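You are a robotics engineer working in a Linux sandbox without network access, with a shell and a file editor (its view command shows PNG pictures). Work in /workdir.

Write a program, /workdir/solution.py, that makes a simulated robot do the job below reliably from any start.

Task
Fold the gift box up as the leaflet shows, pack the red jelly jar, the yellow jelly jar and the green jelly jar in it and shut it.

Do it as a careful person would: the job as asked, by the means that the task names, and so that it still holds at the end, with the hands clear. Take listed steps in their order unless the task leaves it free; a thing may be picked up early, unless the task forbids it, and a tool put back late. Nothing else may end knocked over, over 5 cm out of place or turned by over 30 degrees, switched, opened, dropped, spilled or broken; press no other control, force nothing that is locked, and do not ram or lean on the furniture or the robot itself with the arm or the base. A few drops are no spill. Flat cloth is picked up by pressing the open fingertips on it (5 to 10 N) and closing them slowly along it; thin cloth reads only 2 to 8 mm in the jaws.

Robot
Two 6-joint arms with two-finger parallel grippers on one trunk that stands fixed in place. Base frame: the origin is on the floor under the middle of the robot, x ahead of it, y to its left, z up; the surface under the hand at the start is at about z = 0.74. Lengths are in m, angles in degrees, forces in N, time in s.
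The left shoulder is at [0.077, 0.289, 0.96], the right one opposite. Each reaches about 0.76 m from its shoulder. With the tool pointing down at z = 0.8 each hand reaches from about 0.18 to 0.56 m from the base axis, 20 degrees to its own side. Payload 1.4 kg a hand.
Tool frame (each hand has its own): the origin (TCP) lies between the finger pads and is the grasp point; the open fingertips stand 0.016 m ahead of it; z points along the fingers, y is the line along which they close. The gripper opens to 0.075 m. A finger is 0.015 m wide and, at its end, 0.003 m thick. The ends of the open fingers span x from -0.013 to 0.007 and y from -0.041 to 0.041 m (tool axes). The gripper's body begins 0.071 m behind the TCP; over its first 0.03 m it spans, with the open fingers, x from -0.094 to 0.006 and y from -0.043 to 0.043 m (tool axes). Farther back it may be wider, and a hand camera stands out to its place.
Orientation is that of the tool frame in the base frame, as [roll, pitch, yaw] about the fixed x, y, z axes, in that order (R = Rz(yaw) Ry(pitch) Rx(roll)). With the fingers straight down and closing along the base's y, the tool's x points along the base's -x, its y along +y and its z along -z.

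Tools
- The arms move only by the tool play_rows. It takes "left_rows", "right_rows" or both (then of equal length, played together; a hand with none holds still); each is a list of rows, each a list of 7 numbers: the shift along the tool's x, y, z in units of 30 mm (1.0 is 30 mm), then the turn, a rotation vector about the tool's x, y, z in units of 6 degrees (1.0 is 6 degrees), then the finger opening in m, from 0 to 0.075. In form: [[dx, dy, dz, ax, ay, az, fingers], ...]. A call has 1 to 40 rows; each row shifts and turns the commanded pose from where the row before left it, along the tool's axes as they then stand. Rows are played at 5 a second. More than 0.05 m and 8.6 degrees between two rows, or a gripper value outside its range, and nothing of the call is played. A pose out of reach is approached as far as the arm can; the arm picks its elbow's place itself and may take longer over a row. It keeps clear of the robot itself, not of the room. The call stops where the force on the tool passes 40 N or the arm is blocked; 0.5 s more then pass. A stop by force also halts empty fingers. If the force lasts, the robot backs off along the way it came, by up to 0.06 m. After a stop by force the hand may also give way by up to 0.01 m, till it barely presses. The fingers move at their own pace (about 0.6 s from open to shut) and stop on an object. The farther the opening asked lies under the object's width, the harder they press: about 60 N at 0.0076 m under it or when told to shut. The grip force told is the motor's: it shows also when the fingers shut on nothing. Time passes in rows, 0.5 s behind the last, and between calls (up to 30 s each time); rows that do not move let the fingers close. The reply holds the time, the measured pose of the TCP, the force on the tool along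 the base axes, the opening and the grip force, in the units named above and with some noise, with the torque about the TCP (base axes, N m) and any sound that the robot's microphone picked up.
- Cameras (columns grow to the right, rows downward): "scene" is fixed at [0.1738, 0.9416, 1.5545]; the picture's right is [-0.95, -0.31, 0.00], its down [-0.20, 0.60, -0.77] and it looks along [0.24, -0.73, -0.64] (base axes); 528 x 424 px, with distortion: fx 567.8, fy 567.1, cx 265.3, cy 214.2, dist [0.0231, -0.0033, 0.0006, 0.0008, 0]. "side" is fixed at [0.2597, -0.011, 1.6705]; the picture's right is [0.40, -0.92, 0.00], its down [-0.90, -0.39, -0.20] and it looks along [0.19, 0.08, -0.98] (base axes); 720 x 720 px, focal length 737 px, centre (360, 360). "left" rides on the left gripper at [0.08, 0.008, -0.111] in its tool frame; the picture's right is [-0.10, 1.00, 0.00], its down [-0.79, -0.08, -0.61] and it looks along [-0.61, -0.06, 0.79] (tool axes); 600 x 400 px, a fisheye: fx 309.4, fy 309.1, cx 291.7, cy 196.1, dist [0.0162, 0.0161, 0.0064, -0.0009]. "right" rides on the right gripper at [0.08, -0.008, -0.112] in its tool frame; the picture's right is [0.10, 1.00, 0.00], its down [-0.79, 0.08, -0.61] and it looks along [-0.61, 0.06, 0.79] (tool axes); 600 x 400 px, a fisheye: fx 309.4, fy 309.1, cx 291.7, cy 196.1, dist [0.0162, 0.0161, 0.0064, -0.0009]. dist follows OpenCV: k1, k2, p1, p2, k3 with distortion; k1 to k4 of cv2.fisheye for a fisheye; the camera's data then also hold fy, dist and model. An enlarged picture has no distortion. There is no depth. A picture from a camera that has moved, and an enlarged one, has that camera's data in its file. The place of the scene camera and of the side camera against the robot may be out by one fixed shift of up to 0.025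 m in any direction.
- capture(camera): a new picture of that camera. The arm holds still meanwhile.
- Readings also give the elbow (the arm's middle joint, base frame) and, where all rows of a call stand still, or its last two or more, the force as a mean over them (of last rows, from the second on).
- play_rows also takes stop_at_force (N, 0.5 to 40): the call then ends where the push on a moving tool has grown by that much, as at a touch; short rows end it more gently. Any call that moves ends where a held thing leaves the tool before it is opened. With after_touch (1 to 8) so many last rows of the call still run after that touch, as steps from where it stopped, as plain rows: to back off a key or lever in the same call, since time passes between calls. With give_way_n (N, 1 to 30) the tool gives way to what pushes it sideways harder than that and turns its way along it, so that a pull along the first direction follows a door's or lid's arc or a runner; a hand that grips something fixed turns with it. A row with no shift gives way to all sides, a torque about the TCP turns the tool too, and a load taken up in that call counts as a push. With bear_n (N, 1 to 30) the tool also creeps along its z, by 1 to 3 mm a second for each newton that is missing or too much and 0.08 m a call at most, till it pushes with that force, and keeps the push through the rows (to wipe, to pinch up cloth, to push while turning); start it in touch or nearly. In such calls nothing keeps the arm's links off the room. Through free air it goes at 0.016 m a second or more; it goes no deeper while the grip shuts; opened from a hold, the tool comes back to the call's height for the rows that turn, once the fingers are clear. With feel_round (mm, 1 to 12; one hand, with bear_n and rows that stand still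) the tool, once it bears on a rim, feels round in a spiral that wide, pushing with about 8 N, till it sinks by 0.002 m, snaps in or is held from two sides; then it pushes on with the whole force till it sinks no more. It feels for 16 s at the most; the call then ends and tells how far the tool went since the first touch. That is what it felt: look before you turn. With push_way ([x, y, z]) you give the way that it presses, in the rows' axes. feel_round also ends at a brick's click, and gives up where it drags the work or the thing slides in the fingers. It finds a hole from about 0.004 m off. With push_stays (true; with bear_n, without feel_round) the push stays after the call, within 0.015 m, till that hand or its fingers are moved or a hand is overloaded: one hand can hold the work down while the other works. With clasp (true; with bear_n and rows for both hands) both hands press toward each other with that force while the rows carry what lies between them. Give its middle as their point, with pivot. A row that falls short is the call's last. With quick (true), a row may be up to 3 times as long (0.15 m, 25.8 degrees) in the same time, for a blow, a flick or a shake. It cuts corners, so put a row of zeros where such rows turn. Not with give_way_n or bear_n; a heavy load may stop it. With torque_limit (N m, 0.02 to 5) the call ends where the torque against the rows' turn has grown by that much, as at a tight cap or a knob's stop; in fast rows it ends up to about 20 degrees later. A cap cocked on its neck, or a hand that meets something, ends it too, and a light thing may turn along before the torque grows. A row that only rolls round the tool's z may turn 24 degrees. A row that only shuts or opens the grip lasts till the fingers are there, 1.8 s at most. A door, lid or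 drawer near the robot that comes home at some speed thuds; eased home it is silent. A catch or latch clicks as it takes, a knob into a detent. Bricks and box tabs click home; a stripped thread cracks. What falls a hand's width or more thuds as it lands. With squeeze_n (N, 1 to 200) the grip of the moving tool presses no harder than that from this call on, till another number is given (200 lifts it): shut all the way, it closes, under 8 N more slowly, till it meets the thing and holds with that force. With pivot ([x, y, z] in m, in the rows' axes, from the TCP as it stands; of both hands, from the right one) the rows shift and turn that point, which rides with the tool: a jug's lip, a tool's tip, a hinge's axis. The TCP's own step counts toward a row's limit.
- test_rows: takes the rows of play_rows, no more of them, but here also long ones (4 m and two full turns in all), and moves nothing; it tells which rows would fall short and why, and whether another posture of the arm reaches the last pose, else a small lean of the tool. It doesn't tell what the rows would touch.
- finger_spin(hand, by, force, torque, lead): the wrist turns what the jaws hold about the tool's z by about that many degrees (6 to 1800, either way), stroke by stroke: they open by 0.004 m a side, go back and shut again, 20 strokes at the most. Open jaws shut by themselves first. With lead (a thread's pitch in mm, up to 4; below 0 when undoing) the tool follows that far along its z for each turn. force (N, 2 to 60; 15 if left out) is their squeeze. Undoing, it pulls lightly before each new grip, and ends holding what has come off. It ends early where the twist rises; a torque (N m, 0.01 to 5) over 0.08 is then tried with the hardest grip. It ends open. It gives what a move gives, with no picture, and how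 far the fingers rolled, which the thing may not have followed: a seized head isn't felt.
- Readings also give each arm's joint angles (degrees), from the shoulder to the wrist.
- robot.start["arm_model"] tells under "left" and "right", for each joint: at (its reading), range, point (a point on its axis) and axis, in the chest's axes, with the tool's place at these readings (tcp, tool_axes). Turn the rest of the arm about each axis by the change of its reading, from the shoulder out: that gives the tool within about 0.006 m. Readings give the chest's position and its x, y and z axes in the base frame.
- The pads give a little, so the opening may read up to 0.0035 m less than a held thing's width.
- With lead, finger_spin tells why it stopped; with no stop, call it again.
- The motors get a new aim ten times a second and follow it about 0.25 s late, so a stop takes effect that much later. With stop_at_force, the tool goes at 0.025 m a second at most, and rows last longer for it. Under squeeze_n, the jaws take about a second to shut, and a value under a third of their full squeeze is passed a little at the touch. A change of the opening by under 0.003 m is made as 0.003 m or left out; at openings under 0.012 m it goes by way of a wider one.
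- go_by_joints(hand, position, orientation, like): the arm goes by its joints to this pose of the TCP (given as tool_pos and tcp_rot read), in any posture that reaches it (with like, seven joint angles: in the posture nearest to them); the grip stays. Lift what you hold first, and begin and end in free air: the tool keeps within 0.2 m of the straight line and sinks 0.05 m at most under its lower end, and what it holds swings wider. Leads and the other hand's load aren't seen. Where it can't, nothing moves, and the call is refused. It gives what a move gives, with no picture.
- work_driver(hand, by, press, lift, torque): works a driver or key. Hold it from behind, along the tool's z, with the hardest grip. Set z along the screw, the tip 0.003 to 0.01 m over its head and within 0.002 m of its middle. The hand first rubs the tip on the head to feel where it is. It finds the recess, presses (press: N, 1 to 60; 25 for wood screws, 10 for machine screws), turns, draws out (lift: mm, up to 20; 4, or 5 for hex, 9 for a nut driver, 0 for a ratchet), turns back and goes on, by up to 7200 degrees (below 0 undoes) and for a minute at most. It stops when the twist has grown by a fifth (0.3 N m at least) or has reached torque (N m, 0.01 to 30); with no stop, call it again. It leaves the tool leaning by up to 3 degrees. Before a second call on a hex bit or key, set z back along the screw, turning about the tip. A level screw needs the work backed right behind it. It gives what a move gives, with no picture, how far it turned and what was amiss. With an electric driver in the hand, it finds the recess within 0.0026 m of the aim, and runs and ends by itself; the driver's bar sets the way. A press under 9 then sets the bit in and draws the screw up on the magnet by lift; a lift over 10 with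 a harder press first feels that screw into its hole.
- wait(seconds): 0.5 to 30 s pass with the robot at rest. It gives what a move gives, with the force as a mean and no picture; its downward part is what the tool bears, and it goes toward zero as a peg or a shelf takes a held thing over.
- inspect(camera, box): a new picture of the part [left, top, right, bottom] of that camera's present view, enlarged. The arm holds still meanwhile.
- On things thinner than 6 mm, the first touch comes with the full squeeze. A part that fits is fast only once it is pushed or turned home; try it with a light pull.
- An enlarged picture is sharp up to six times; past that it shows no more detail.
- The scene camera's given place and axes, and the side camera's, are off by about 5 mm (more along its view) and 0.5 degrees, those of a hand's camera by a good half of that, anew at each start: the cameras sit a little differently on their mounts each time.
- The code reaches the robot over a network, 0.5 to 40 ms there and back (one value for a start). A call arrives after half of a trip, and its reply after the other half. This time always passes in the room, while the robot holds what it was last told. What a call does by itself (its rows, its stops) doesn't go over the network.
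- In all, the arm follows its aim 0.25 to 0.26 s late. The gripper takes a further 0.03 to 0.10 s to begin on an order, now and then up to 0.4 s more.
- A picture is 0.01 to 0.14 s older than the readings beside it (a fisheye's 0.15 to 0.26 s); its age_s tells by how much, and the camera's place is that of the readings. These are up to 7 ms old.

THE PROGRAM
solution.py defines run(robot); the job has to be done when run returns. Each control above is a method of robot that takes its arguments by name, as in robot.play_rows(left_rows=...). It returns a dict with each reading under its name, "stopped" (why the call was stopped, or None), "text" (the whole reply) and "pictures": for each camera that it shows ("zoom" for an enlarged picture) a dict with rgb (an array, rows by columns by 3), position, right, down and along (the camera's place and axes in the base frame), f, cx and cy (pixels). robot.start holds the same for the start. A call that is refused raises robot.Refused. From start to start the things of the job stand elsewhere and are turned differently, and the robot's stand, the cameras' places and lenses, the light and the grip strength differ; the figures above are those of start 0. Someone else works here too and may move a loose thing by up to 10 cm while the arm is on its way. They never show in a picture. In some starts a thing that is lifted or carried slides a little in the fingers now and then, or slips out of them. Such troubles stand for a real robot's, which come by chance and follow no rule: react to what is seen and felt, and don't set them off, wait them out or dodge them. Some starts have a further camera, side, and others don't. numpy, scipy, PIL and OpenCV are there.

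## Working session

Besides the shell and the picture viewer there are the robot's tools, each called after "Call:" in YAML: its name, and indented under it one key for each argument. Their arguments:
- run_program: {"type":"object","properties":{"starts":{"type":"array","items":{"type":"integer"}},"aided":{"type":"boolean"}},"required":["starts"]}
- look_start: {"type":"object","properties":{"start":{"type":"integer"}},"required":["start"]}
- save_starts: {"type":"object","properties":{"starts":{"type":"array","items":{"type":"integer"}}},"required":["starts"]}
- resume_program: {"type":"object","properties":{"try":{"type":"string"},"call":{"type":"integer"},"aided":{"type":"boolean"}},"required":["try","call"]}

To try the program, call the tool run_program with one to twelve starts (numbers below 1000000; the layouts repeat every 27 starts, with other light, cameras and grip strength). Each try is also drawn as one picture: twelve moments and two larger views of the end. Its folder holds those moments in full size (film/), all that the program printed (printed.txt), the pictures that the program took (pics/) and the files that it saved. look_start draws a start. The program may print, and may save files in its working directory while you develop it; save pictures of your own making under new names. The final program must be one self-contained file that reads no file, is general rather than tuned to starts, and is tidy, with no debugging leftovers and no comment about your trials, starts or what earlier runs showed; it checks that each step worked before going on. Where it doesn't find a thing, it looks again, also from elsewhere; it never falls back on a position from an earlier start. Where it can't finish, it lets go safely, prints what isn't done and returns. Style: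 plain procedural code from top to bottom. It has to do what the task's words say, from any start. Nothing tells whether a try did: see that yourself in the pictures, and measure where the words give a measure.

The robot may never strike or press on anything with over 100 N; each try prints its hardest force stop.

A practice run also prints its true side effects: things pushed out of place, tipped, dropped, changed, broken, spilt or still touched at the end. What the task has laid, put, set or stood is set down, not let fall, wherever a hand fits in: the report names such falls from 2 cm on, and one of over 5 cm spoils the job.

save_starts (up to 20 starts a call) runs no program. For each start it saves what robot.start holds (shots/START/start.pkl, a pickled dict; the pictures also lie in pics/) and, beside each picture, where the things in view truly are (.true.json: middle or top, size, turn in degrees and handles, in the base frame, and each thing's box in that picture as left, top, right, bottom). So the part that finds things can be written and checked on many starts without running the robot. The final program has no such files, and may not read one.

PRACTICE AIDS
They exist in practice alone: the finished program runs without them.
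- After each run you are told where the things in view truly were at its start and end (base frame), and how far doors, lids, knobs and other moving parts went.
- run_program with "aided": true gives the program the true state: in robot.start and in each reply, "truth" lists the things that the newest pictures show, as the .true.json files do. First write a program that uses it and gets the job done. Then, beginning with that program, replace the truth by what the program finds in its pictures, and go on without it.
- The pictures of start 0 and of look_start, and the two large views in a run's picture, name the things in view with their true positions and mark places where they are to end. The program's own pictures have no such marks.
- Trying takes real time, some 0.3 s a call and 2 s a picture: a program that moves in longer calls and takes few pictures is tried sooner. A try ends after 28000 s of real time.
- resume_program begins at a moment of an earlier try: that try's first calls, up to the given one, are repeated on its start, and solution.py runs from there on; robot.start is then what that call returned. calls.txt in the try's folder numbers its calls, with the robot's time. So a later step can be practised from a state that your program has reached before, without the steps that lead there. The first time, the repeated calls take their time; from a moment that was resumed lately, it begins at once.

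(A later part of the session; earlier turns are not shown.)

```bash
cd /workdir; cat src/d_cam.py src/e_edges.py src/f_track.py
```

```text
# ---------------------------------------------------------------- cameras
LENS = np.array([0.08, 0, -0.111])
SIGHT = np.array([-0.37, 0, 0.93])
FINGER = [(16, -6, 3), (-12, -33, 10), (-42, -62, 21), (-66, -95, 28)]


def project(cam, P):
    """Pixels of the points P (..., 3), and their depth."""
    d = np.asarray(P) - cam["position"]
    x, y, z = d @ cam["right"], d @ cam["down"], d @ cam["along"]
    if cam.get("model") == "fisheye":
        r = np.hypot(x, y) + 1e-12
        t = np.arctan2(r, z)
        k = cam["dist"]
        s = t * (1 + t**2 * (k[0] + t**2 * (k[1] + t**2 * (k[2] + t**2 * k[3])))) / r
        x, y = x * s, y * s
    else:
        x, y = x / np.maximum(z, 1e-3), y / np.maximum(z, 1e-3)
        if cam.get("model") == "radial":
            k = cam["dist"]
            r2 = np.minimum(x * x + y * y, 1.5)
            s = 1 + r2 * (k[0] + r2 * (k[1] + r2 * k[4]))
            x, y = (x * s + 2 * k[2] * x * y + k[3] * (r2 + 2 * x * x),
                    y * s + 2 * k[3] * x * y + k[2] * (r2 + 2 * y * y))
    return np.stack([cam["cx"] + cam["f"] * x, cam["cy"] + cam.get("fy", cam["f"]) * y], -1), z


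def camera_axes(cam):
    return np.stack([cam["right"], cam["down"], cam["along"]], 1)


def placed(cam, position, axes):
    return {**cam, "position": position, "right": axes[:, 0], "down": axes[:, 1], "along": axes[:, 2]}


def nudged(cam, x):
    """The camera shifted by x[:3] and turned by x[3:]."""
    return placed(cam, cam["position"] + x[:3], rotmat(x[3:6]) @ camera_axes(cam))


def wrist_camera(arm, q, seat, offset, shift, mount):
    """Place and axes of a wrist camera for the joint readings q and a calibration."""
    p, R = forward(arm, q + offset)[:2]
    return p + shift + R @ (seat[0] + mount[:3]), R @ rotmat(mount[3:]) @ seat[1]


def develop(cam):
    """Add to a picture its brightness and its two colour ratios, as logarithms, the table being about neutral."""
    logs = np.log(cv2.GaussianBlur(cam["rgb"].astype(np.float32), (0, 0), 0.8) + 4)
    light = logs.mean(2)
    ratios = cv2.GaussianBlur(logs[..., :2] - logs[..., 1:], (0, 0), 0.7)
    ratios -= np.median(ratios[light > np.median(light)], axis=0)
    return {"free": np.pad(np.ones_like(light)[5:-5, 5:-5], 5), **cam, "light": light, "warm": ratios[..., 0], "pale": ratios[..., 1],
            "card": np.minimum(ratios[..., 0] + 0.5 * ratios[..., 1], 0.5)}


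def read(image, pixels):
    """The image's values at pixels (..., 2)."""
    flat = np.reshape(pixels, (-1, 2)).astype(np.float32)
    rows = np.pad(flat, ((0, -len(flat) % 512 + 512), (0, 0))).reshape(-1, 512, 2)
    values = cv2.remap(image, rows, None, cv2.INTER_LINEAR, borderMode=cv2.BORDER_REPLICATE)
    return values.ravel()[:len(flat)].reshape(np.shape(pixels)[:-1])


def in_picture(view, pixels, depth):
    return (depth > 0.03) & (read(view["free"], pixels) > 0.5)


def free_of_gripper(cam, p, R, gap):
    """The part of a wrist picture that the hand's own fingers and body leave free."""
    hidden = np.zeros(cam["rgb"].shape[:2], np.float32)
    for side in (1, -1):
        rings = [[(x, side * (gap * 500 + y), z) for x in (back, 7) for y in (0, wide)] for z, back, wide in FINGER]
        for part in [a + b for a, b in zip(rings, rings[1:])]:
            pixels = project(cam, p + np.array(part) @ R.T / 1000)[0]
            cv2.fillConvexPoly(hidden, cv2.convexHull(np.int32(pixels)), 1)
    hidden[int(project(cam, p + R @ [0.007, 0, -0.06])[0][1]):] = 1
    return np.pad(1 - cv2.dilate(hidden, np.ones((9, 9)))[5:-5, 5:-5], 5)


def wrist_view(hand):
    """A picture of a wrist camera, placed by the calibration."""
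    arm = S.arm[hand]
    cam = S.robot.capture(camera=hand)["pictures"][hand]
    p, R = read_pose(hand)
    seat = R.T @ (cam["position"] - p), R.T @ camera_axes(cam)
    q, free = read_joints(hand), free_of_gripper(cam, p, R, opening(hand))
    cam = placed(cam, *wrist_camera(arm, q, seat, arm.offset, arm.shift, arm.mount))
    return develop({**cam, "q": q, "seat": seat, "free": free})


def scene_view():
    return develop(nudged(S.robot.capture(camera="scene")["pictures"]["scene"], S.scene_error))


def viewpoint(hand, target, toward, tilt, distance, gap=0.0):
    """Waypoint from which the wrist camera sees a place over the fingers, looking toward a bearing."""
    R = lean(toward, tilt, toward)
    return via(hand, target - distance * R @ SIGHT, R, gap, point=LENS)

# ---------------------------------------------------------------- fitting a model's edges to pictures
def across(view, points, tangents):
    """Pixels of points on edges, the picture's directions across these edges, and which of them are in the picture."""
    pixels, depth = project(view, points)
    along = project(view, points + 0.001 * tangents)[0] - pixels
    along /= np.linalg.norm(along, axis=-1, keepdims=True) + 1e-9
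    return pixels, along[..., ::-1] * [-1, 1], in_picture(view, pixels, depth)


def profile(image, pixels, normals, offsets):
    """The image's values at offsets across each edge, smoothed along it."""
    spots = pixels[:, None] + normals[:, None] * offsets[:, None]
    along = normals[:, None, ::-1] * [2, -2]
    return (read(image, spots - along) + read(image, spots) + read(image, spots + along)) / 3


def evidence(view, channel, pixels, normals, sides, reach):
    """How much the picture looks like the edges (0 to 1), at offsets up to reach across them.

    An edge with a side has the thing's colour on that side alone; any other has it on both."""
    offsets = np.arange(-reach - 2, reach + 2.5)
    colour = profile(view[channel], pixels, normals, offsets)
    light = profile(view["light"], pixels, normals, offsets)
    step, shade = colour[:, 3:-1] - colour[:, 1:-3], np.abs(light[:, 3:-1] - light[:, 1:-3])
    rim = np.clip(sides[:, None] * step / 0.08 + shade / 0.3, 0, None)
    fold = (shade / 0.1 + np.abs(step) / 0.12) * np.clip(np.minimum(colour[:, 4:], colour[:, :-4]) / 0.06, 0, 1)
    strength = np.where(sides[:, None] == 0, fold, rim)
    padded = np.pad(strength, ((0, 0), (2, 2)), "edge")
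    peak = strength / (np.max([padded[:, k:k + 2 * reach + 1] for k in range(5)], 0) + 1e-6)
    return offsets[2:-2], peak**4 * strength**3 / (strength**3 + 0.25)


def snap(edges_at, spread, channel="card", reach=10, play_px=1.5):
    """The numbers x, expected within spread of zero, that lay a model's edges on those of the pictures.

    edges_at(x) lists for each view (view, a function from x to the visible edge points, their tangents, their sides).
    Each picture may also shift by about play_px. Gives x, its precision and the share of the edges that was found."""
    count, sets = len(spread), edges_at(np.zeros(len(spread)))
    spread = np.r_[spread, [play_px] * 2 * len(sets)]
    x = np.zeros(len(spread))
    for reach, blurs in ((reach, (reach / 2, reach / 3, reach / 5)), (4, (2, 1.3, 0.9))):
        slopes, weights = [], []
        for k, (view, points_at, tangents, sides) in enumerate(sets):
            pixels, normals, seen = across(view, points_at(x[:count]), tangents)
            slope = np.zeros((len(pixels), len(x)))
            for i, dx in enumerate(np.diag(spread[:count] / 100)):
                slope[:, i] = ((project(view, points_at(x[:count] + dx))[0] - pixels) * normals).sum(1) / dx[i]
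            own = slice(count + 2 * k, count + 2 * k + 2)
            slope[:, own] = normals
            offsets, weight = evidence(view, channel, (pixels + x[own])[seen], normals[seen], sides[seen], reach)
            slopes.append(slope[seen])
            weights.append(weight)
        slope, weight, dx = np.vstack(slopes), np.vstack(weights), np.zeros(len(x))
        for blur in np.repeat(blurs, 4):
            near = weight * np.exp(-0.5 * ((offsets - (slope @ dx)[:, None]) / blur) ** 2)
            trust = near.sum(1) / (near.sum(1) + 0.25) / (4 * blur**2)
            precision = slope.T @ (slope * trust[:, None]) + np.diag(spread**-2)
            dx = np.linalg.solve(precision, slope.T @ (trust * (near @ offsets) / (near.sum(1) + 1e-9)) - x / spread**2)
        x += dx
        if reach > 4:
            sets = edges_at(x[:count])
    return x[:count], precision[:count, :count], near.max(1).sum() / max(len(near), 20)


def contrast(view, channel, points, tangents, sides, shifts, width):
    """For each shift of an outline: how much more colour lies just inside it than just outside."""
    normals = across(view, points + shifts.mean(0), tangents)[1] * sides[:, None]
    pixels, depth = project(view, points + shifts[:, None])
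    image = cv2.blur(view[channel], (width, width))
    step = read(image, pixels + width * normals) - read(image, pixels - width * normals)
    return (np.clip(step, -0.15, 0.15) * in_picture(view, pixels, depth)).sum(1)


def grid(half_x, half_y, step):
    """Level shifts that fill a rectangle."""
    x, y = np.meshgrid(*(np.arange(-int(half / step), int(half / step) + 1) * step for half in (half_x, half_y)))
    return np.stack([x.ravel(), y.ravel(), np.zeros(x.size)], 1)

# ---------------------------------------------------------------- seeing the box
def make_edges(step=5.0):
    """Points along all edges and creases (panel, x, y, direction), and the lines that bound each panel."""
    points, fences = [], []
    for index, (_, crease, axis, outline) in enumerate(PANELS.values()):
        corners, fence = np.array(outline), []
        for a, b in zip(corners, np.roll(corners, -1, 0)):
            length = np.linalg.norm(b - a)
            along = (b - a) / length
            out = along[::-1] * [1, -1]
            out *= np.sign(out @ (a - corners.mean(0)))
            fence.append([*out, out @ a + 0.7])
            if crease is None or abs(((a + b) / 2 - crease) @ np.abs(axis[::-1])) > 1:
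                count = max(1, round(length / step))
                points += [[index, *(a + (b - a) * (i + 0.5) / count), *along] for i in range(count)]
        fences.append(np.array(fence))
    return np.array(points), fences


EDGES, FENCES = make_edges()


def box_frames(centre, yaw, angles):
    """The axes and origins (m, robot's frame) of all panels."""
    axes, origins = map(np.array, zip(*panel_frames(angles).values()))
    return turn(UP, yaw) @ axes, origins @ turn(UP, yaw).T / 1000 + [*centre, TABLE]


def edge_points(frames, edges):
    axes, origins = (f[edges[:, 0].astype(int)] for f in frames)
    return origins + (axes[:, :, 0] * edges[:, 1:2] + axes[:, :, 1] * edges[:, 2:3]) / 1000


def first_hit(frames, eye, points):
    """For the rays from the eye through the points: the first panel met (-1: none) and at what share of the way."""
    panel, share = np.full(len(points), -1), np.full(len(points), np.inf)
    for index, (axes, origin, fence) in enumerate(zip(*frames, FENCES)):
        start, rays = (eye - origin) @ axes * 1000, (points - eye) @ axes * 1000
        way = -start[2] / (rays[:, 2] + 1e-9)
        hit = (fence[:, :2] @ (start[:2] + way[:, None] * rays[:, :2]).T < fence[:, 2:]).all(0) & (way > 0) & (way < share)
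        panel[hit], share[hit] = index, way[hit]
    return panel, share


def visible_edges(view, frames, edges=EDGES):
    """The edge points that a view shows, their tangents, and on which side the card is (0: on both)."""
    eye, points, normals = view["position"], edge_points(frames, edges), frames[0][:, :, 2]
    axes = frames[0][edges[:, 0].astype(int)]
    tangents = axes[:, :, 0] * edges[:, 3:4] + axes[:, :, 1] * edges[:, 4:5]
    panel, share = first_hit(frames, eye, points)
    aside = np.cross(points - eye, tangents)
    size = np.linalg.norm(aside, axis=1)
    keep = (share > 1) | (np.abs(((points - frames[1][panel]) * normals[panel]).sum(1)) < 0.0013)
    keep &= size > 0.3 * np.linalg.norm(points - eye, axis=1)
    edges, points, tangents, aside = edges[keep], points[keep], tangents[keep], aside[keep] / size[keep, None]
    (a, b), shares = np.reshape(first_hit(frames, eye, np.vstack([points + 0.0025 * aside, points - 0.0025 * aside])), (2, 2, -1))
    a, b = a.astype(int), b.astype(int)
    sides = (a >= 0) * 1.0 - (b >= 0)
    apart = np.abs(((frames[1][a] - frames[1][b]) * normals[a]).sum(1)) > 0.008
    keep = (sides != 0) | (a >= 0) & (apart | (np.abs((normals[a] * normals[b]).sum(1)) < 0.87))
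    return edges[keep], tangents[keep], sides[keep]


def search_pose(views, half_x, half_y, swing):
    """Put the box where its outline stands out best, within a rectangle and a turn of where it is thought to be."""
    step = max(0.004, max(half_x, half_y) / 16)
    shifts, best = grid(half_x, half_y, step), (-np.inf,)
    for yaw in S.yaw + np.linspace(-swing, swing, 1 + 2 * round(swing / (500 * step))):
        frames, score = box_frames(S.centre, yaw, S.angle), 0
        for view in views:
            edges, tangents, sides = visible_edges(view, frames, EDGES[::3])
            rim = sides != 0
            width = max(2, round(step * view["f"] / np.linalg.norm(view["position"] - on_box(0, 0))))
            score += contrast(view, "card", edge_points(frames, edges[rim]), tangents[rim], sides[rim], shifts, width)
        best = max(best, (score.max(), yaw, score.argmax()))
    S.centre, S.yaw = S.centre + shifts[best[2], :2], wrap(best[1])
    if step > 0.006:
        search_pose(views, 1.5 * step, 1.5 * step, 750 * step)


def fit_box(views, folds=()):
    """Refine the box's place and the named crease angles."""
    def frames_at(x):
        return box_frames(S.centre + x[:2], S.yaw + x[2], {**S.angle, **{n: S.angle[n] + a for n, a in zip(folds, x[3:])}})

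    def edges_at(x):
        found = [(view, *visible_edges(view, frames_at(x))) for view in views]
        return [(view, lambda x, e=edges: edge_points(frames_at(x), e), *rest) for view, edges, *rest in found]

    x = snap(edges_at, np.r_[0.006, 0.006, 3, [4] * len(folds)])[0]
    S.centre, S.yaw = S.centre + x[:2], wrap(S.yaw + x[2])
    S.angle.update({n: S.angle[n] + a for n, a in zip(folds, x[3:])})


def support(views, angles):
    """For the box with these crease angles: how well each edge point in view is borne out, and if it is on the outline."""
    frames, found, rim = box_frames(S.centre, S.yaw, angles), [], []
    for view in views:
        edges, tangents, sides = visible_edges(view, frames)
        pixels, normals, seen = across(view, edge_points(frames, edges), tangents)
        offsets, weight = evidence(view, "card", pixels[seen], normals[seen], sides[seen], 4)
        found.append((weight * np.exp(-(offsets / 4) ** 2)).max(1))
        rim.append(sides[seen] != 0)
    return np.concatenate(found), np.concatenate(rim)


def agreement(views, angles):
    found, rim = support(views, angles)
    return (found - np.where(rim, 0.45, 0.25)).sum()


def outline_share(views):
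    """The share of the box's outline that the views bear out."""
    found, rim = support(views, S.angle)
    return (found[rim] > 0.35).sum() / max(rim.sum(), 100)


def track(views, shift, swing, folds):
    """Find the box in the views. folds gives for each crease that may have changed (expected, lowest, highest)."""
    S.angle.update({name: expected for name, (expected, _, _) in folds.items()})
    search_pose(views, shift, shift, swing)
    fit_box(views)
    for name in (n for n in PANELS if n in folds):
        trials = np.arange(folds[name][1], folds[name][2] + 1, 3.0)
        S.angle[name] = max(trials, key=lambda a: agreement(views, {**S.angle, name: a}))
    fit_box(views, list(folds))
    return outline_share(views)


def nearby(*names, by=12):
    return {n: (S.angle[n], S.angle[n] - by, S.angle[n] + by) for n in names}


def box_state():
    return S.centre, S.yaw, dict(S.angle)


def set_box(state):
    S.centre, S.yaw = state[:2]
    S.angle.update(state[2])


def locate(views, shift, swing, folds):
    """Find the box where a step should have left it, or else wherever and however it is; gives the share seen."""
    before, results = box_state(), []
    loose = {**nearby(*(n for n in ("front", "back", "lid", "tuck") if S.angle["back"] > 20), by=24), **folds}
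    between = [{n: (S.angle[n] + t * (a - S.angle[n]), low, high) for n, (a, low, high) in loose.items()}
               for t in (1, 0.5, 0)]
    for search in [(shift, swing, folds)] + [(0.12, 45, guess) for guess in between] + [(0.25, 180, loose)]:
        set_box(before)
        results.append((track(views, *search), box_state()))
        if results[-1][0] > 0.85:
            break
    share, state = max(results, key=lambda result: result[0])
    set_box(state if share > 0.4 else before)
    return share


def watch(toward=60):
    """Take both hands out to where their cameras see the box from either side."""
    target = np.array([*np.clip(on_box(0, 25)[:2], [0.38, -0.05], [0.48, 0.15]), TABLE + 0.04])
    play({h: [aloft(h), viewpoint(h, target, -SIDE[h] * toward, 25, 0.4, WIDE)] for h in HANDS},
         step=0.04, hold=SETTLE, squeeze_n=200)
    views = [wrist_view(h) for h in HANDS]
    park(*HANDS)
    return views


def look(shift=0.015, swing=6, folds={}):
    """See where the box is and how it is folded; if it isn't made out, look again from elsewhere."""
    for toward in (60, 40, 80):
        views = watch(toward) + ([] if toward == 60 else [scene_view()])
        if locate(views, shift, swing, folds) > 0.65:
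            return
    raise Trouble("the box cannot be made out")
```

```bash
cd /workdir; cat src/g_cal.py src/h_seejar.py src/k_slide.py src/l_walls.py
```

```text
# ---------------------------------------------------------------- calibrating the arms on the flat blank
CALIBRATION_SPREAD = np.r_[0.02, 0.01, 0.01, 0.05, 0.05, 0.05, [0.04] * 3, [0.004] * 3, [0.005] * 3]


def fit_camera(view):
    """The shift and turn of a camera that lay the flat blank on its picture, their precision, and the share found."""
    eye, frames = view["position"], box_frames(S.centre, S.yaw, {})
    edges, tangents, sides = visible_edges(view, frames)
    points = edge_points(frames, edges)

    def points_at(x):
        return eye + (points - eye - x[:3]) @ rotmat(x[3:])

    return snap(lambda x: [(view, points_at, tangents, sides)], np.repeat([0.01, 0.05], 3), reach=20, play_px=0.01)


def align_camera(view, shift, swing):
    """Place a camera by the flat blank; gives the view so placed, that pose's precision and the share found."""
    centre, yaw = S.centre, S.yaw
    search_pose([view], shift, shift, swing)
    back = turn(UP, yaw - S.yaw)
    view = placed(view, [*centre, 0] + back @ (view["position"] - [*S.centre, 0]), back @ camera_axes(view))
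    S.centre, S.yaw = centre, yaw
    x, precision, share = fit_camera(view)
    return nudged(view, x), precision, share


def survey_poses(hand, count):
    """Varied reachable poses from which the wrist camera sees the flat blank, in an order of short ways."""
    arm, side, poses = S.arm[hand], SIDE[hand], []
    rng = np.random.default_rng(1)
    for _ in range(3000):
        toward = rng.uniform(-180, 180) if len(poses) % 2 else -side * rng.uniform(0, 100)
        R = lean(toward, rng.uniform(0, 50), -side * rng.uniform(-40, 110))
        sight = R @ [-0.45, 0, 0.89]
        p = on_box(rng.uniform(-100, 100), rng.uniform(-60, 100)) - sight * rng.uniform(0.22, 0.34) - R @ LENS
        ends = np.array([p, p + R @ LENS, p - 0.22 * R[:, 2], p + R @ [-0.097, 0, -0.07]])
        if ends[:, 2].min() < 0.85 or sight[2] > -0.6 or ends[:, 0].min() < 0.22 or ends[:, 0].max() > 0.6 \
                or side * p[1] < -0.15 or not reaches(hand, p, R, TCP):
            continue
        poses.append(inverse(arm, p, R, arm.at)[0])
        if len(poses) == count:
            break
    ordered = [arm.goal[:6]]
    while poses:
        ordered.append(poses.pop(int(np.argmin([np.abs(q - ordered[-1]).max() for q in poses]))))
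    return ordered[1:]


def fit_arm(arm, sightings):
    """Set the joint offsets, base shift and camera mount that explain the camera poses seen; gives the misfit."""
    def misfit(x):
        out = [x / CALIBRATION_SPREAD]
        for view, weight in sightings:
            p, R = wrist_camera(arm, view["q"], view["seat"], x[:6], x[6:9], x[9:])
            out.append(weight @ np.r_[p - view["position"], rotvec(R @ camera_axes(view).T)])
        return np.concatenate(out)

    fit = least_squares(misfit, np.r_[arm.offset, arm.shift, arm.mount], x_scale=CALIBRATION_SPREAD,
                        loss="soft_l1", f_scale=2.0, ftol=1e-4)
    arm.offset, arm.shift, arm.mount = fit.x[:6], fit.x[6:9], fit.x[9:]
    return np.sqrt(np.mean(fit.fun[15:] ** 2))


def calibrate(hand):
    """Look at the blank from many poses and learn where this arm truly is; False if the pictures don't agree."""
    arm, sightings, misfit = S.arm[hand], [], np.inf
    for q in survey_poses(hand, 14):
        play({hand: [np.r_[q, 0.0]]}, step=0.04, hold=SETTLE)
        learn_sag(hand, 0.3)
        view, precision, share = align_camera(wrist_view(hand), *((0.06, 8) if len(sightings) < 3 else (0.02, 3)))
        if share > 0.3:
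            cover = np.linalg.inv(precision) + np.diag(np.repeat([0.0007, 0.0025], 3) ** 2)
            sightings.append((view, np.linalg.cholesky(np.linalg.inv(cover)).T))
            misfit = fit_arm(arm, sightings)
    park(hand)
    return len(sightings) >= 8 and misfit < 1.6


def find_blank():
    """Find the flat blank in the scene camera's picture; gives the share of its outline that is seen."""
    view = scene_view()
    S.centre, S.yaw = np.array([0.43, 0.08]), 0
    search_pose([view], 0.22, 0.3, 180)
    fit_box([view])
    return outline_share([view])


def get_bearings():
    """Find the blank and calibrate both arms and the scene camera on it."""
    S.angle, S.scene_error = dict.fromkeys(PANELS, 0.0), np.zeros(6)
    for _ in range(3):
        if find_blank() < 0.25:
            play({h: [via(h, np.array([0.2, 0.5 * SIDE[h], 1.05]), DOWN)] for h in HANDS}, step=0.04)
            continue
        if all(calibrate(hand) for hand in HANDS):
            break
    else:
        raise Trouble("the flat box was not found")
    drift = np.mean([S.arm[h].shift for h in HANDS], 0) * [1, 1, 0]
    S.centre = S.centre - drift[:2]
    for hand in HANDS:
        S.arm[hand].shift = S.arm[hand].shift - drift
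    view = scene_view()
    seen = align_camera(view, 0.06, 4)[0]
    S.scene_error = np.r_[seen["position"] - view["position"], rotvec(camera_axes(seen) @ camera_axes(view).T)]

# ---------------------------------------------------------------- seeing the jars
JAR = 0.021
CIRCLE = np.stack([np.cos(np.arange(36) * np.pi / 18), np.sin(np.arange(36) * np.pi / 18), np.zeros(36)], 1)


def tinted(view, colour):
    """The view with a channel that shows one jar's colour."""
    warm, pale = view["warm"], view["pale"]
    tint = {"red": 0.25 * (warm - np.maximum(pale, 0)), "green": -0.35 * warm,
            "yellow": 0.22 * (pale - 1.5 * np.maximum(warm - 0.25, 0) - 2 * np.maximum(-warm, 0))}[colour]
    return {**view, "jar": np.clip(tint, 0, 0.2)}


def jar_outline(view, middle, axes):
    """Points of a jar's outline in a view, their tangents and their inner sides; the jar's axis is the last of axes."""
    eye, out, up = view["position"] - middle, CIRCLE @ axes.T, axes[:, 2]
    facing = out @ eye > JAR
    points, tangents = [], []
    for end in (1, -1):
        rim = facing != (end * up @ eye > JAR)
        points += list(JAR * (out[rim] + end * up))
        tangents += list(np.cross(up, out[rim]))
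    for i in np.flatnonzero(facing != np.roll(facing, 1)):
        points += [JAR * (out[i] + h * up) for h in np.linspace(-0.85, 0.85, 7)]
        tangents += [up] * 7
    points, tangents = middle + np.array(points), np.array(tangents)
    pixels, normals, _ = across(view, points, tangents)
    return points, tangents, np.sign(((project(view, middle)[0] - pixels) * normals).sum(1))


def fit_jar(views, middle, axes):
    """Refine the place of a jar's middle; gives it and the share of the outline that is seen."""
    def edges_at(x):
        found = [(view, *jar_outline(view, middle + [*x, 0], axes)) for view in views]
        return [(view, lambda y, p=points: p + [*(y - x), 0], *rest) for view, points, *rest in found]

    x, _, share = snap(edges_at, np.array([0.01, 0.01]), "jar", reach=14, play_px=1.0)
    return middle + [*x, 0], share


def spot_jar(views, colour, around, half):
    """Where the middle of a jar stands within half of a place, or None."""
    views = [tinted(view, colour) for view in views]
    places, score = np.array([*around[:2], TABLE + JAR + 0.001]) + grid(half, half, 0.005), 0
    probes = np.vstack([0.013 * CIRCLE[::9] + 0.015 * UP, 0.008 * CIRCLE[::12] - 0.008 * UP, 0.05 * CIRCLE[::6]])
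    for view in views:
        pixels, depth = project(view, places[:, None] + probes)
        tint = read(cv2.blur(view["jar"], (3, 3)), pixels) * in_picture(view, pixels, depth)
        score = score + np.maximum(tint[:, :7].mean(1) - tint[:, 7:].mean(1), 0)
    if score.max() < 0.07:
        return None
    middle, share = fit_jar(views, places[score.argmax()], np.eye(3))
    return middle if share > 0.2 else None


def look_at(hand, place, distance=0.25):
    """A view of a place on the table from one hand's camera."""
    toward = bearing(place - S.arm[hand].point[0])
    play({hand: [viewpoint(hand, place, toward, 20, distance, WIDE)]}, step=0.04, hold=SETTLE)
    return wrist_view(hand)


def find_jar(colour, guess=None):
    """Look for a jar where it is thought to be, then in the scene camera, then all over the table."""
    middle = np.array([0.5, -0.05, TABLE])
    sweep = [np.array([x, y, TABLE]) for x, y in ((0.4, -0.2), (0.6, -0.2), (0.62, 0.05), (0.6, 0.25), (0.4, 0.35))]
    for place in ([] if guess is None else [guess]) + [None] + sweep:
        if place is None:
            place = spot_jar([scene_view()], colour, middle, 0.45)
        for _ in range(3):
            if place is None:
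                break
            hand = "right" if place[1] < 0.15 else "left"
            aimed, place = place, spot_jar([look_at(hand, place, 0.33)], colour, place, 0.2)
            if hand == "left":
                park(hand)
            if place is not None and np.linalg.norm((place - aimed)[:2]) < 0.04:
                S.jars[colour] = place
                return
    raise Trouble("the %s jar was not found" % colour)

# ---------------------------------------------------------------- sliding the flat blank over the table
HUB = (0, 45)
TURNING_PLACE = np.array([0.42, 0.085])


def drag_axes(hand, track):
    """Tool axes with which a hand reaches the whole track, its fingertips trailing if they can."""
    back = track[0] - track[-1]
    outward = track.mean(0) - S.arm[hand].point[0]
    for way, tilt in ((back, 8), (outward, 0), (outward, 8), (outward, 15), (outward, 25)):
        R = lean(bearing(way), tilt)
        if all(reaches(hand, p, R) for p in (track[0], track[0] + 0.02 * UP, track[-1], track[-1] - back * 0.1)):
            return R


def drag(tracks):
    """Press closed fingertips on the card and lead them along their tracks."""
    axes = {h: drag_axes(h, t) for h, t in tracks.items()}
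    if any(R is None for R in axes.values()):
        raise Trouble("the blank lies out of reach")
    points = {h: corner(axes[h], -UP) for h in tracks}
    hover({h: (t[0], axes[h], points[h]) for h, t in tracks.items()})
    press, ways, ends, pulls = -10 * UP, {}, {}, {}
    for h, t in tracks.items():
        t = t + land(h, t[0], axes[h], points[h]) - t[0]
        heading = np.gradient(t, axis=0)
        heading /= np.linalg.norm(heading, axis=1)[:, None] + 0.0003
        ways[h] = [aim(h, p, axes[h], 0, press + 5.5 * d, points[h]) for p, d in zip(t, heading)]
        ends[h], pulls[h] = t[-1], press + 5.5 * heading[-1]
    play(ways, step=0.012)
    extra = {h: np.zeros(3) for h in tracks}
    for _ in range(3):
        lag = {h: (ends[h] - where(h, points[h])[0]) * [1, 1, 0] for h in tracks}
        if max(np.linalg.norm(v) for v in lag.values()) < 0.002:
            break
        extra = {h: np.clip(extra[h] + lag[h], -0.015, 0.015) for h in tracks}
        play({h: [via(h, ends[h] + extra[h], axes[h], 0, pulls[h], points[h])] for h in tracks}, step=0.008)
    ends = {h: where(h, points[h])[0] for h in tracks}
    play({h: [via(h, p, axes[h], 0, press, points[h]), via(h, p + 0.006 * UP, axes[h], point=points[h])]
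          for h, p in ends.items()}, step=0.012)
    play({h: [via(h, p + 0.07 * UP, axes[h])] for h, p in ends.items()})


def off_place():
    return np.r_[TURNING_PLACE - on_box(*HUB)[:2], 0]


def shift_blank():
    """One hand draws the blank toward the turning place."""
    start = on_box(0, 0, CARD)
    shift = off_place()
    end = start + shift
    end[0] = max(end[0], min(start[0], TURNING_PLACE[0] - 0.03))
    hand = "left" if start[1] + end[1] > 0 else "right"
    drag({hand: np.linspace(start, end, 8)})
    S.centre = S.centre + (end - start)[:2]
    look(shift=0.05, swing=25)


def turn_blank():
    """Both hands turn the blank, lid to the left, and centre it on the turning place."""
    here, shift = on_box(*HUB, CARD), off_place()
    swing = np.clip(wrap(-S.yaw) * 1.2, -60, 60)
    steps = np.linspace(0, 1, 4 + int(abs(swing) / 8))
    drag({h: np.array([here + shift * t + turn(UP, swing * (t - 0.5)) @ [0, 0.095 * SIDE[h], 0] for t in steps])
          for h in HANDS})
    S.yaw += swing / 1.2
    S.centre = TURNING_PLACE - (box_axes() @ [*HUB, 0])[:2] / 1000
    look(shift=0.04, swing=25)


def blank_near():
    return np.linalg.norm(off_place()) < 0.06


def blank_placed():
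    return np.linalg.norm(off_place()) < 0.013 and abs(wrap(S.yaw)) < 5

# ---------------------------------------------------------------- the front and back walls
FOLDING_PLACE = np.array([0.42, 0.035])


def crimp(hand, panel, x, crease, edge):
    """Start a flap that lies flat: one fingertip presses behind its crease, the other takes its edge and rolls it up."""
    outward, width, gap = box_axes()[:, 1] * np.sign(crease), abs(edge - crease) / 1000, WIDE
    axis = np.cross(outward, UP)
    flat = lean(0, 0, wrap(2 * bearing(axis)) / 2)
    inner = finger(flat, gap + 0.002, outward)
    R = turn(axis, -np.degrees(CARD / 1000 / gap)) @ flat
    place = on_box(x, crease, CARD) - 0.008 * outward
    hover({hand: (place, R, inner)}, gap)
    place = land(hand, place, R, inner)
    load = inner * [1, 0.5, 1]
    play({hand: [aim(hand, place + R @ (load - inner), R, gap, -23 * UP, load)]}, step=0.004)
    grip(hand, width - 0.004, hold=6, squeeze_n=12)
    inner = finger(flat, opening(hand) + 0.002, outward)
    place = where(hand, inner)[0]
    play({hand: [aim(hand, place, turn(axis, a) @ flat, width - 0.004, -23 * UP, inner)
                 for a in np.linspace(0, 32, 7)]}, hold=5)
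    R = turn(axis, 32) @ flat
    grip(hand, WIDE, hold=2)
    play({hand: [via(hand, place + height * UP, R, WIDE, point=inner) for height in (0, 0.07)]}, step=0.02)
    look(shift=0.015, folds={panel: (15, 0, 40)})


def hold_down(hand, x, y, R):
    """Press the base on the table with the closed fingertips."""
    point, place = corner(R, -UP), on_box(x, y, CARD)
    hover({hand: (place, R, point)})
    place = land(hand, place, R, point)
    play({hand: [aim(hand, place, R, 0, -16 * UP, point)]}, step=0.008)
    return place, R, point


def lift_off(hand, held, height):
    place, R, point = held
    play({hand: [aim(hand, place + h * UP, R, point=point) for h in (0, height)]}, step=0.012)


def pushing(hand, R, panel, x, y, angles, newtons=0.0, along=0.0):
    """Waypoint at which the closed fingertips push on the outer face of a panel, and along it toward its crease."""
    place, Q = on_panel(panel, [x, y, -CARD / 2], angles)
    toward_crease = Q @ np.cross([*PANELS[panel][2], 0], UP)
    return aim(hand, place, R, 0, newtons * Q[:, 2] + along * toward_crease, corner(R, Q[:, 2]))


def sweep(hand, R, wall, x, stations, newtons, along=0.0, **options):
    """Push a wall through stations (angle, distance from its crease); newtons is the push 50 mm from the crease."""
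    way = np.sign(PANELS[wall][1][1])
    play({hand: [pushing(hand, R, wall, x, way * (51 + r), {wall: a}, newtons * 50 / r, along)
                 for a, r in stations]}, **options)


def get_under(hand, R, x, y):
    """Slide the fingertips over the table under a raised edge."""
    point, outward = corner(R, -UP), np.sign(y)
    hover({hand: (on_box(x, y + 12 * outward), R, point)})
    play({hand: [aim(hand, on_box(x, y + d * outward), R, point=point) for d in (12, -12)]}, step=0.008)


def overbend(hand, R, wall, x):
    """Press a wall far over and keep it there a while, so that it stands upright once it has sprung back."""
    top = 146 if S.angle[wall] < 55 else 152
    sweep(hand, R, wall, x, [(140, 46)], 2.5, 4, step=0.008)
    sweep(hand, R, wall, x, [(top, 45)], top - 141, 4, step=0.008, hold=50)
    sweep(hand, R, wall, x, [(140, 39), (130, 36), (120, 33)], 2, 3, step=0.01)
    sweep(hand, R, wall, x, [(105, 30), (90, 28), (70, 28)], 0.5, 1, step=0.012)
    withdraw(hand, 0.1)


def raise_back():
    held = hold_down("right", 44, -35, box_axes() @ lean(77, 43, -6))
    R, x, start = box_axes() @ lean(-90, 52), 5, S.angle["back"] - 8
    if start < 6:
        get_under("left", R, x, 260)
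    else:
        sweep("left", R, "back", x, [(start, 250), (start, 194)], 0)
    sweep("left", R, "back", x, [(a, 194) for a in (6, *range(15, 130, 10)) if a > start], 2.5, step=0.025)
    sweep("left", R, "back", x, [(115, 194), (105, 194), (95, 192), (90, 170), (87, 130), (85, 90), (83, 55)], 1)
    sweep("left", R, "back", x, [(a, 53) for a in range(85, 125, 10)], 2.5, step=0.012)
    sweep("left", R, "back", x, [(127, 50), (131, 48)], 2.5, 4, step=0.01)
    lift_off("right", held, 0.004)
    withdraw("right", 0.13, -0.1 * box_axes()[:, 1])
    overbend("left", R, "back", x)
    look(shift=0.05, swing=16, folds={"back": (86, 0, 110), "lid": (0, -20, 20), "tuck": (15, 0, 35),
                                      "back ear+": (0, -36, 12), "back ear-": (0, -36, 12)})


def raise_front():
    round_lid = [via("left", on_box(-155, 130, 230), DOWN), via("left", on_box(-155, -35, 220), lean(0, 10)),
                 via("left", on_box(-50, -15, 95), lean(35, 20, -3))]
    play({"left": round_lid})
    held = hold_down("left", 45, 18, box_axes() @ lean(45, 20, -3))
    R, x = box_axes() @ lean(75, 52, -3), -60
    get_under("right", R, x, -107)
    sweep("right", R, "front", x, [(a, 50) for a in range(25, 135, 10)], 2.5, step=0.012)
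    overbend("right", R, "front", x)
    park("right")
    lift_off("left", held, 0.07)
    play({"left": round_lid[::-1]})
    look(shift=0.03, swing=10, folds={"front": (86, 0, 110), "back": (S.angle["back"], 65, 100),
                                      "front ear+": (0, -36, 12), "front ear-": (0, -36, 12)})


def stance(hand, toward, tilt, spin):
    """Tool axes relative to the box, given for the left hand and mirrored for the right."""
    if hand == "right":
        toward, spin = 180 - toward, 180 - spin
    return box_axes() @ lean(toward, tilt, spin)


def hold_front(hand):
    """Grip the front wall near the hand's own end; gives the grip's place and axes on the box."""
    R = stance(hand, 0, 38, 0)
    place = on_panel("front", [END[hand] * 58, -89, 0], {"front": 90})[0]
    play({hand: [aloft(hand, place, R, 0.04)]}, step=0.04)
    hover({hand: (place + 0.03 * UP, R, TIP)}, 0.04, 0.05)
    move(hand, place, step=0.015)
    grip(hand, 0, hold=5, squeeze_n=50)
    if not 0.0005 < opening(hand) < 0.004:
        raise Trouble("the %s hand missed the front wall" % hand)
    return in_box(place), box_axes().T @ R


def release_front(hand):
    grip(hand, 0.035)
    move(hand, goal_pose(hand)[0] + 0.05 * UP)
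    withdraw(hand, 0.08)


def box_placed():
    return np.linalg.norm(S.centre - FOLDING_PLACE) < 0.012 and abs(wrap(S.yaw + 90)) < 4


def place_box():
    """Take the box by its front wall and turn it on the folding place, lid away from the robot."""
    spot, axes = hold_front("left")
    start, yaw, swing = S.centre, S.yaw, wrap(-90 - S.yaw)
    way = []
    for t in np.linspace(0, 1, 2 + int(abs(swing) / 12)):
        bow = [0, 0.035 * np.sin(np.pi * t) * abs(swing) / 90]
        S.centre, S.yaw = start + (FOLDING_PLACE - start) * t + bow, yaw + swing * t
        way.append(aim("left", on_box(*spot) + 0.003 * UP, box_axes() @ axes))
    play({"left": way + [aim("left", on_box(*spot), box_axes() @ axes, push=-2 * UP)]}, step=0.02)
    release_front("left")
    look(shift=0.02, swing=10, folds=nearby("front", "back"))
```

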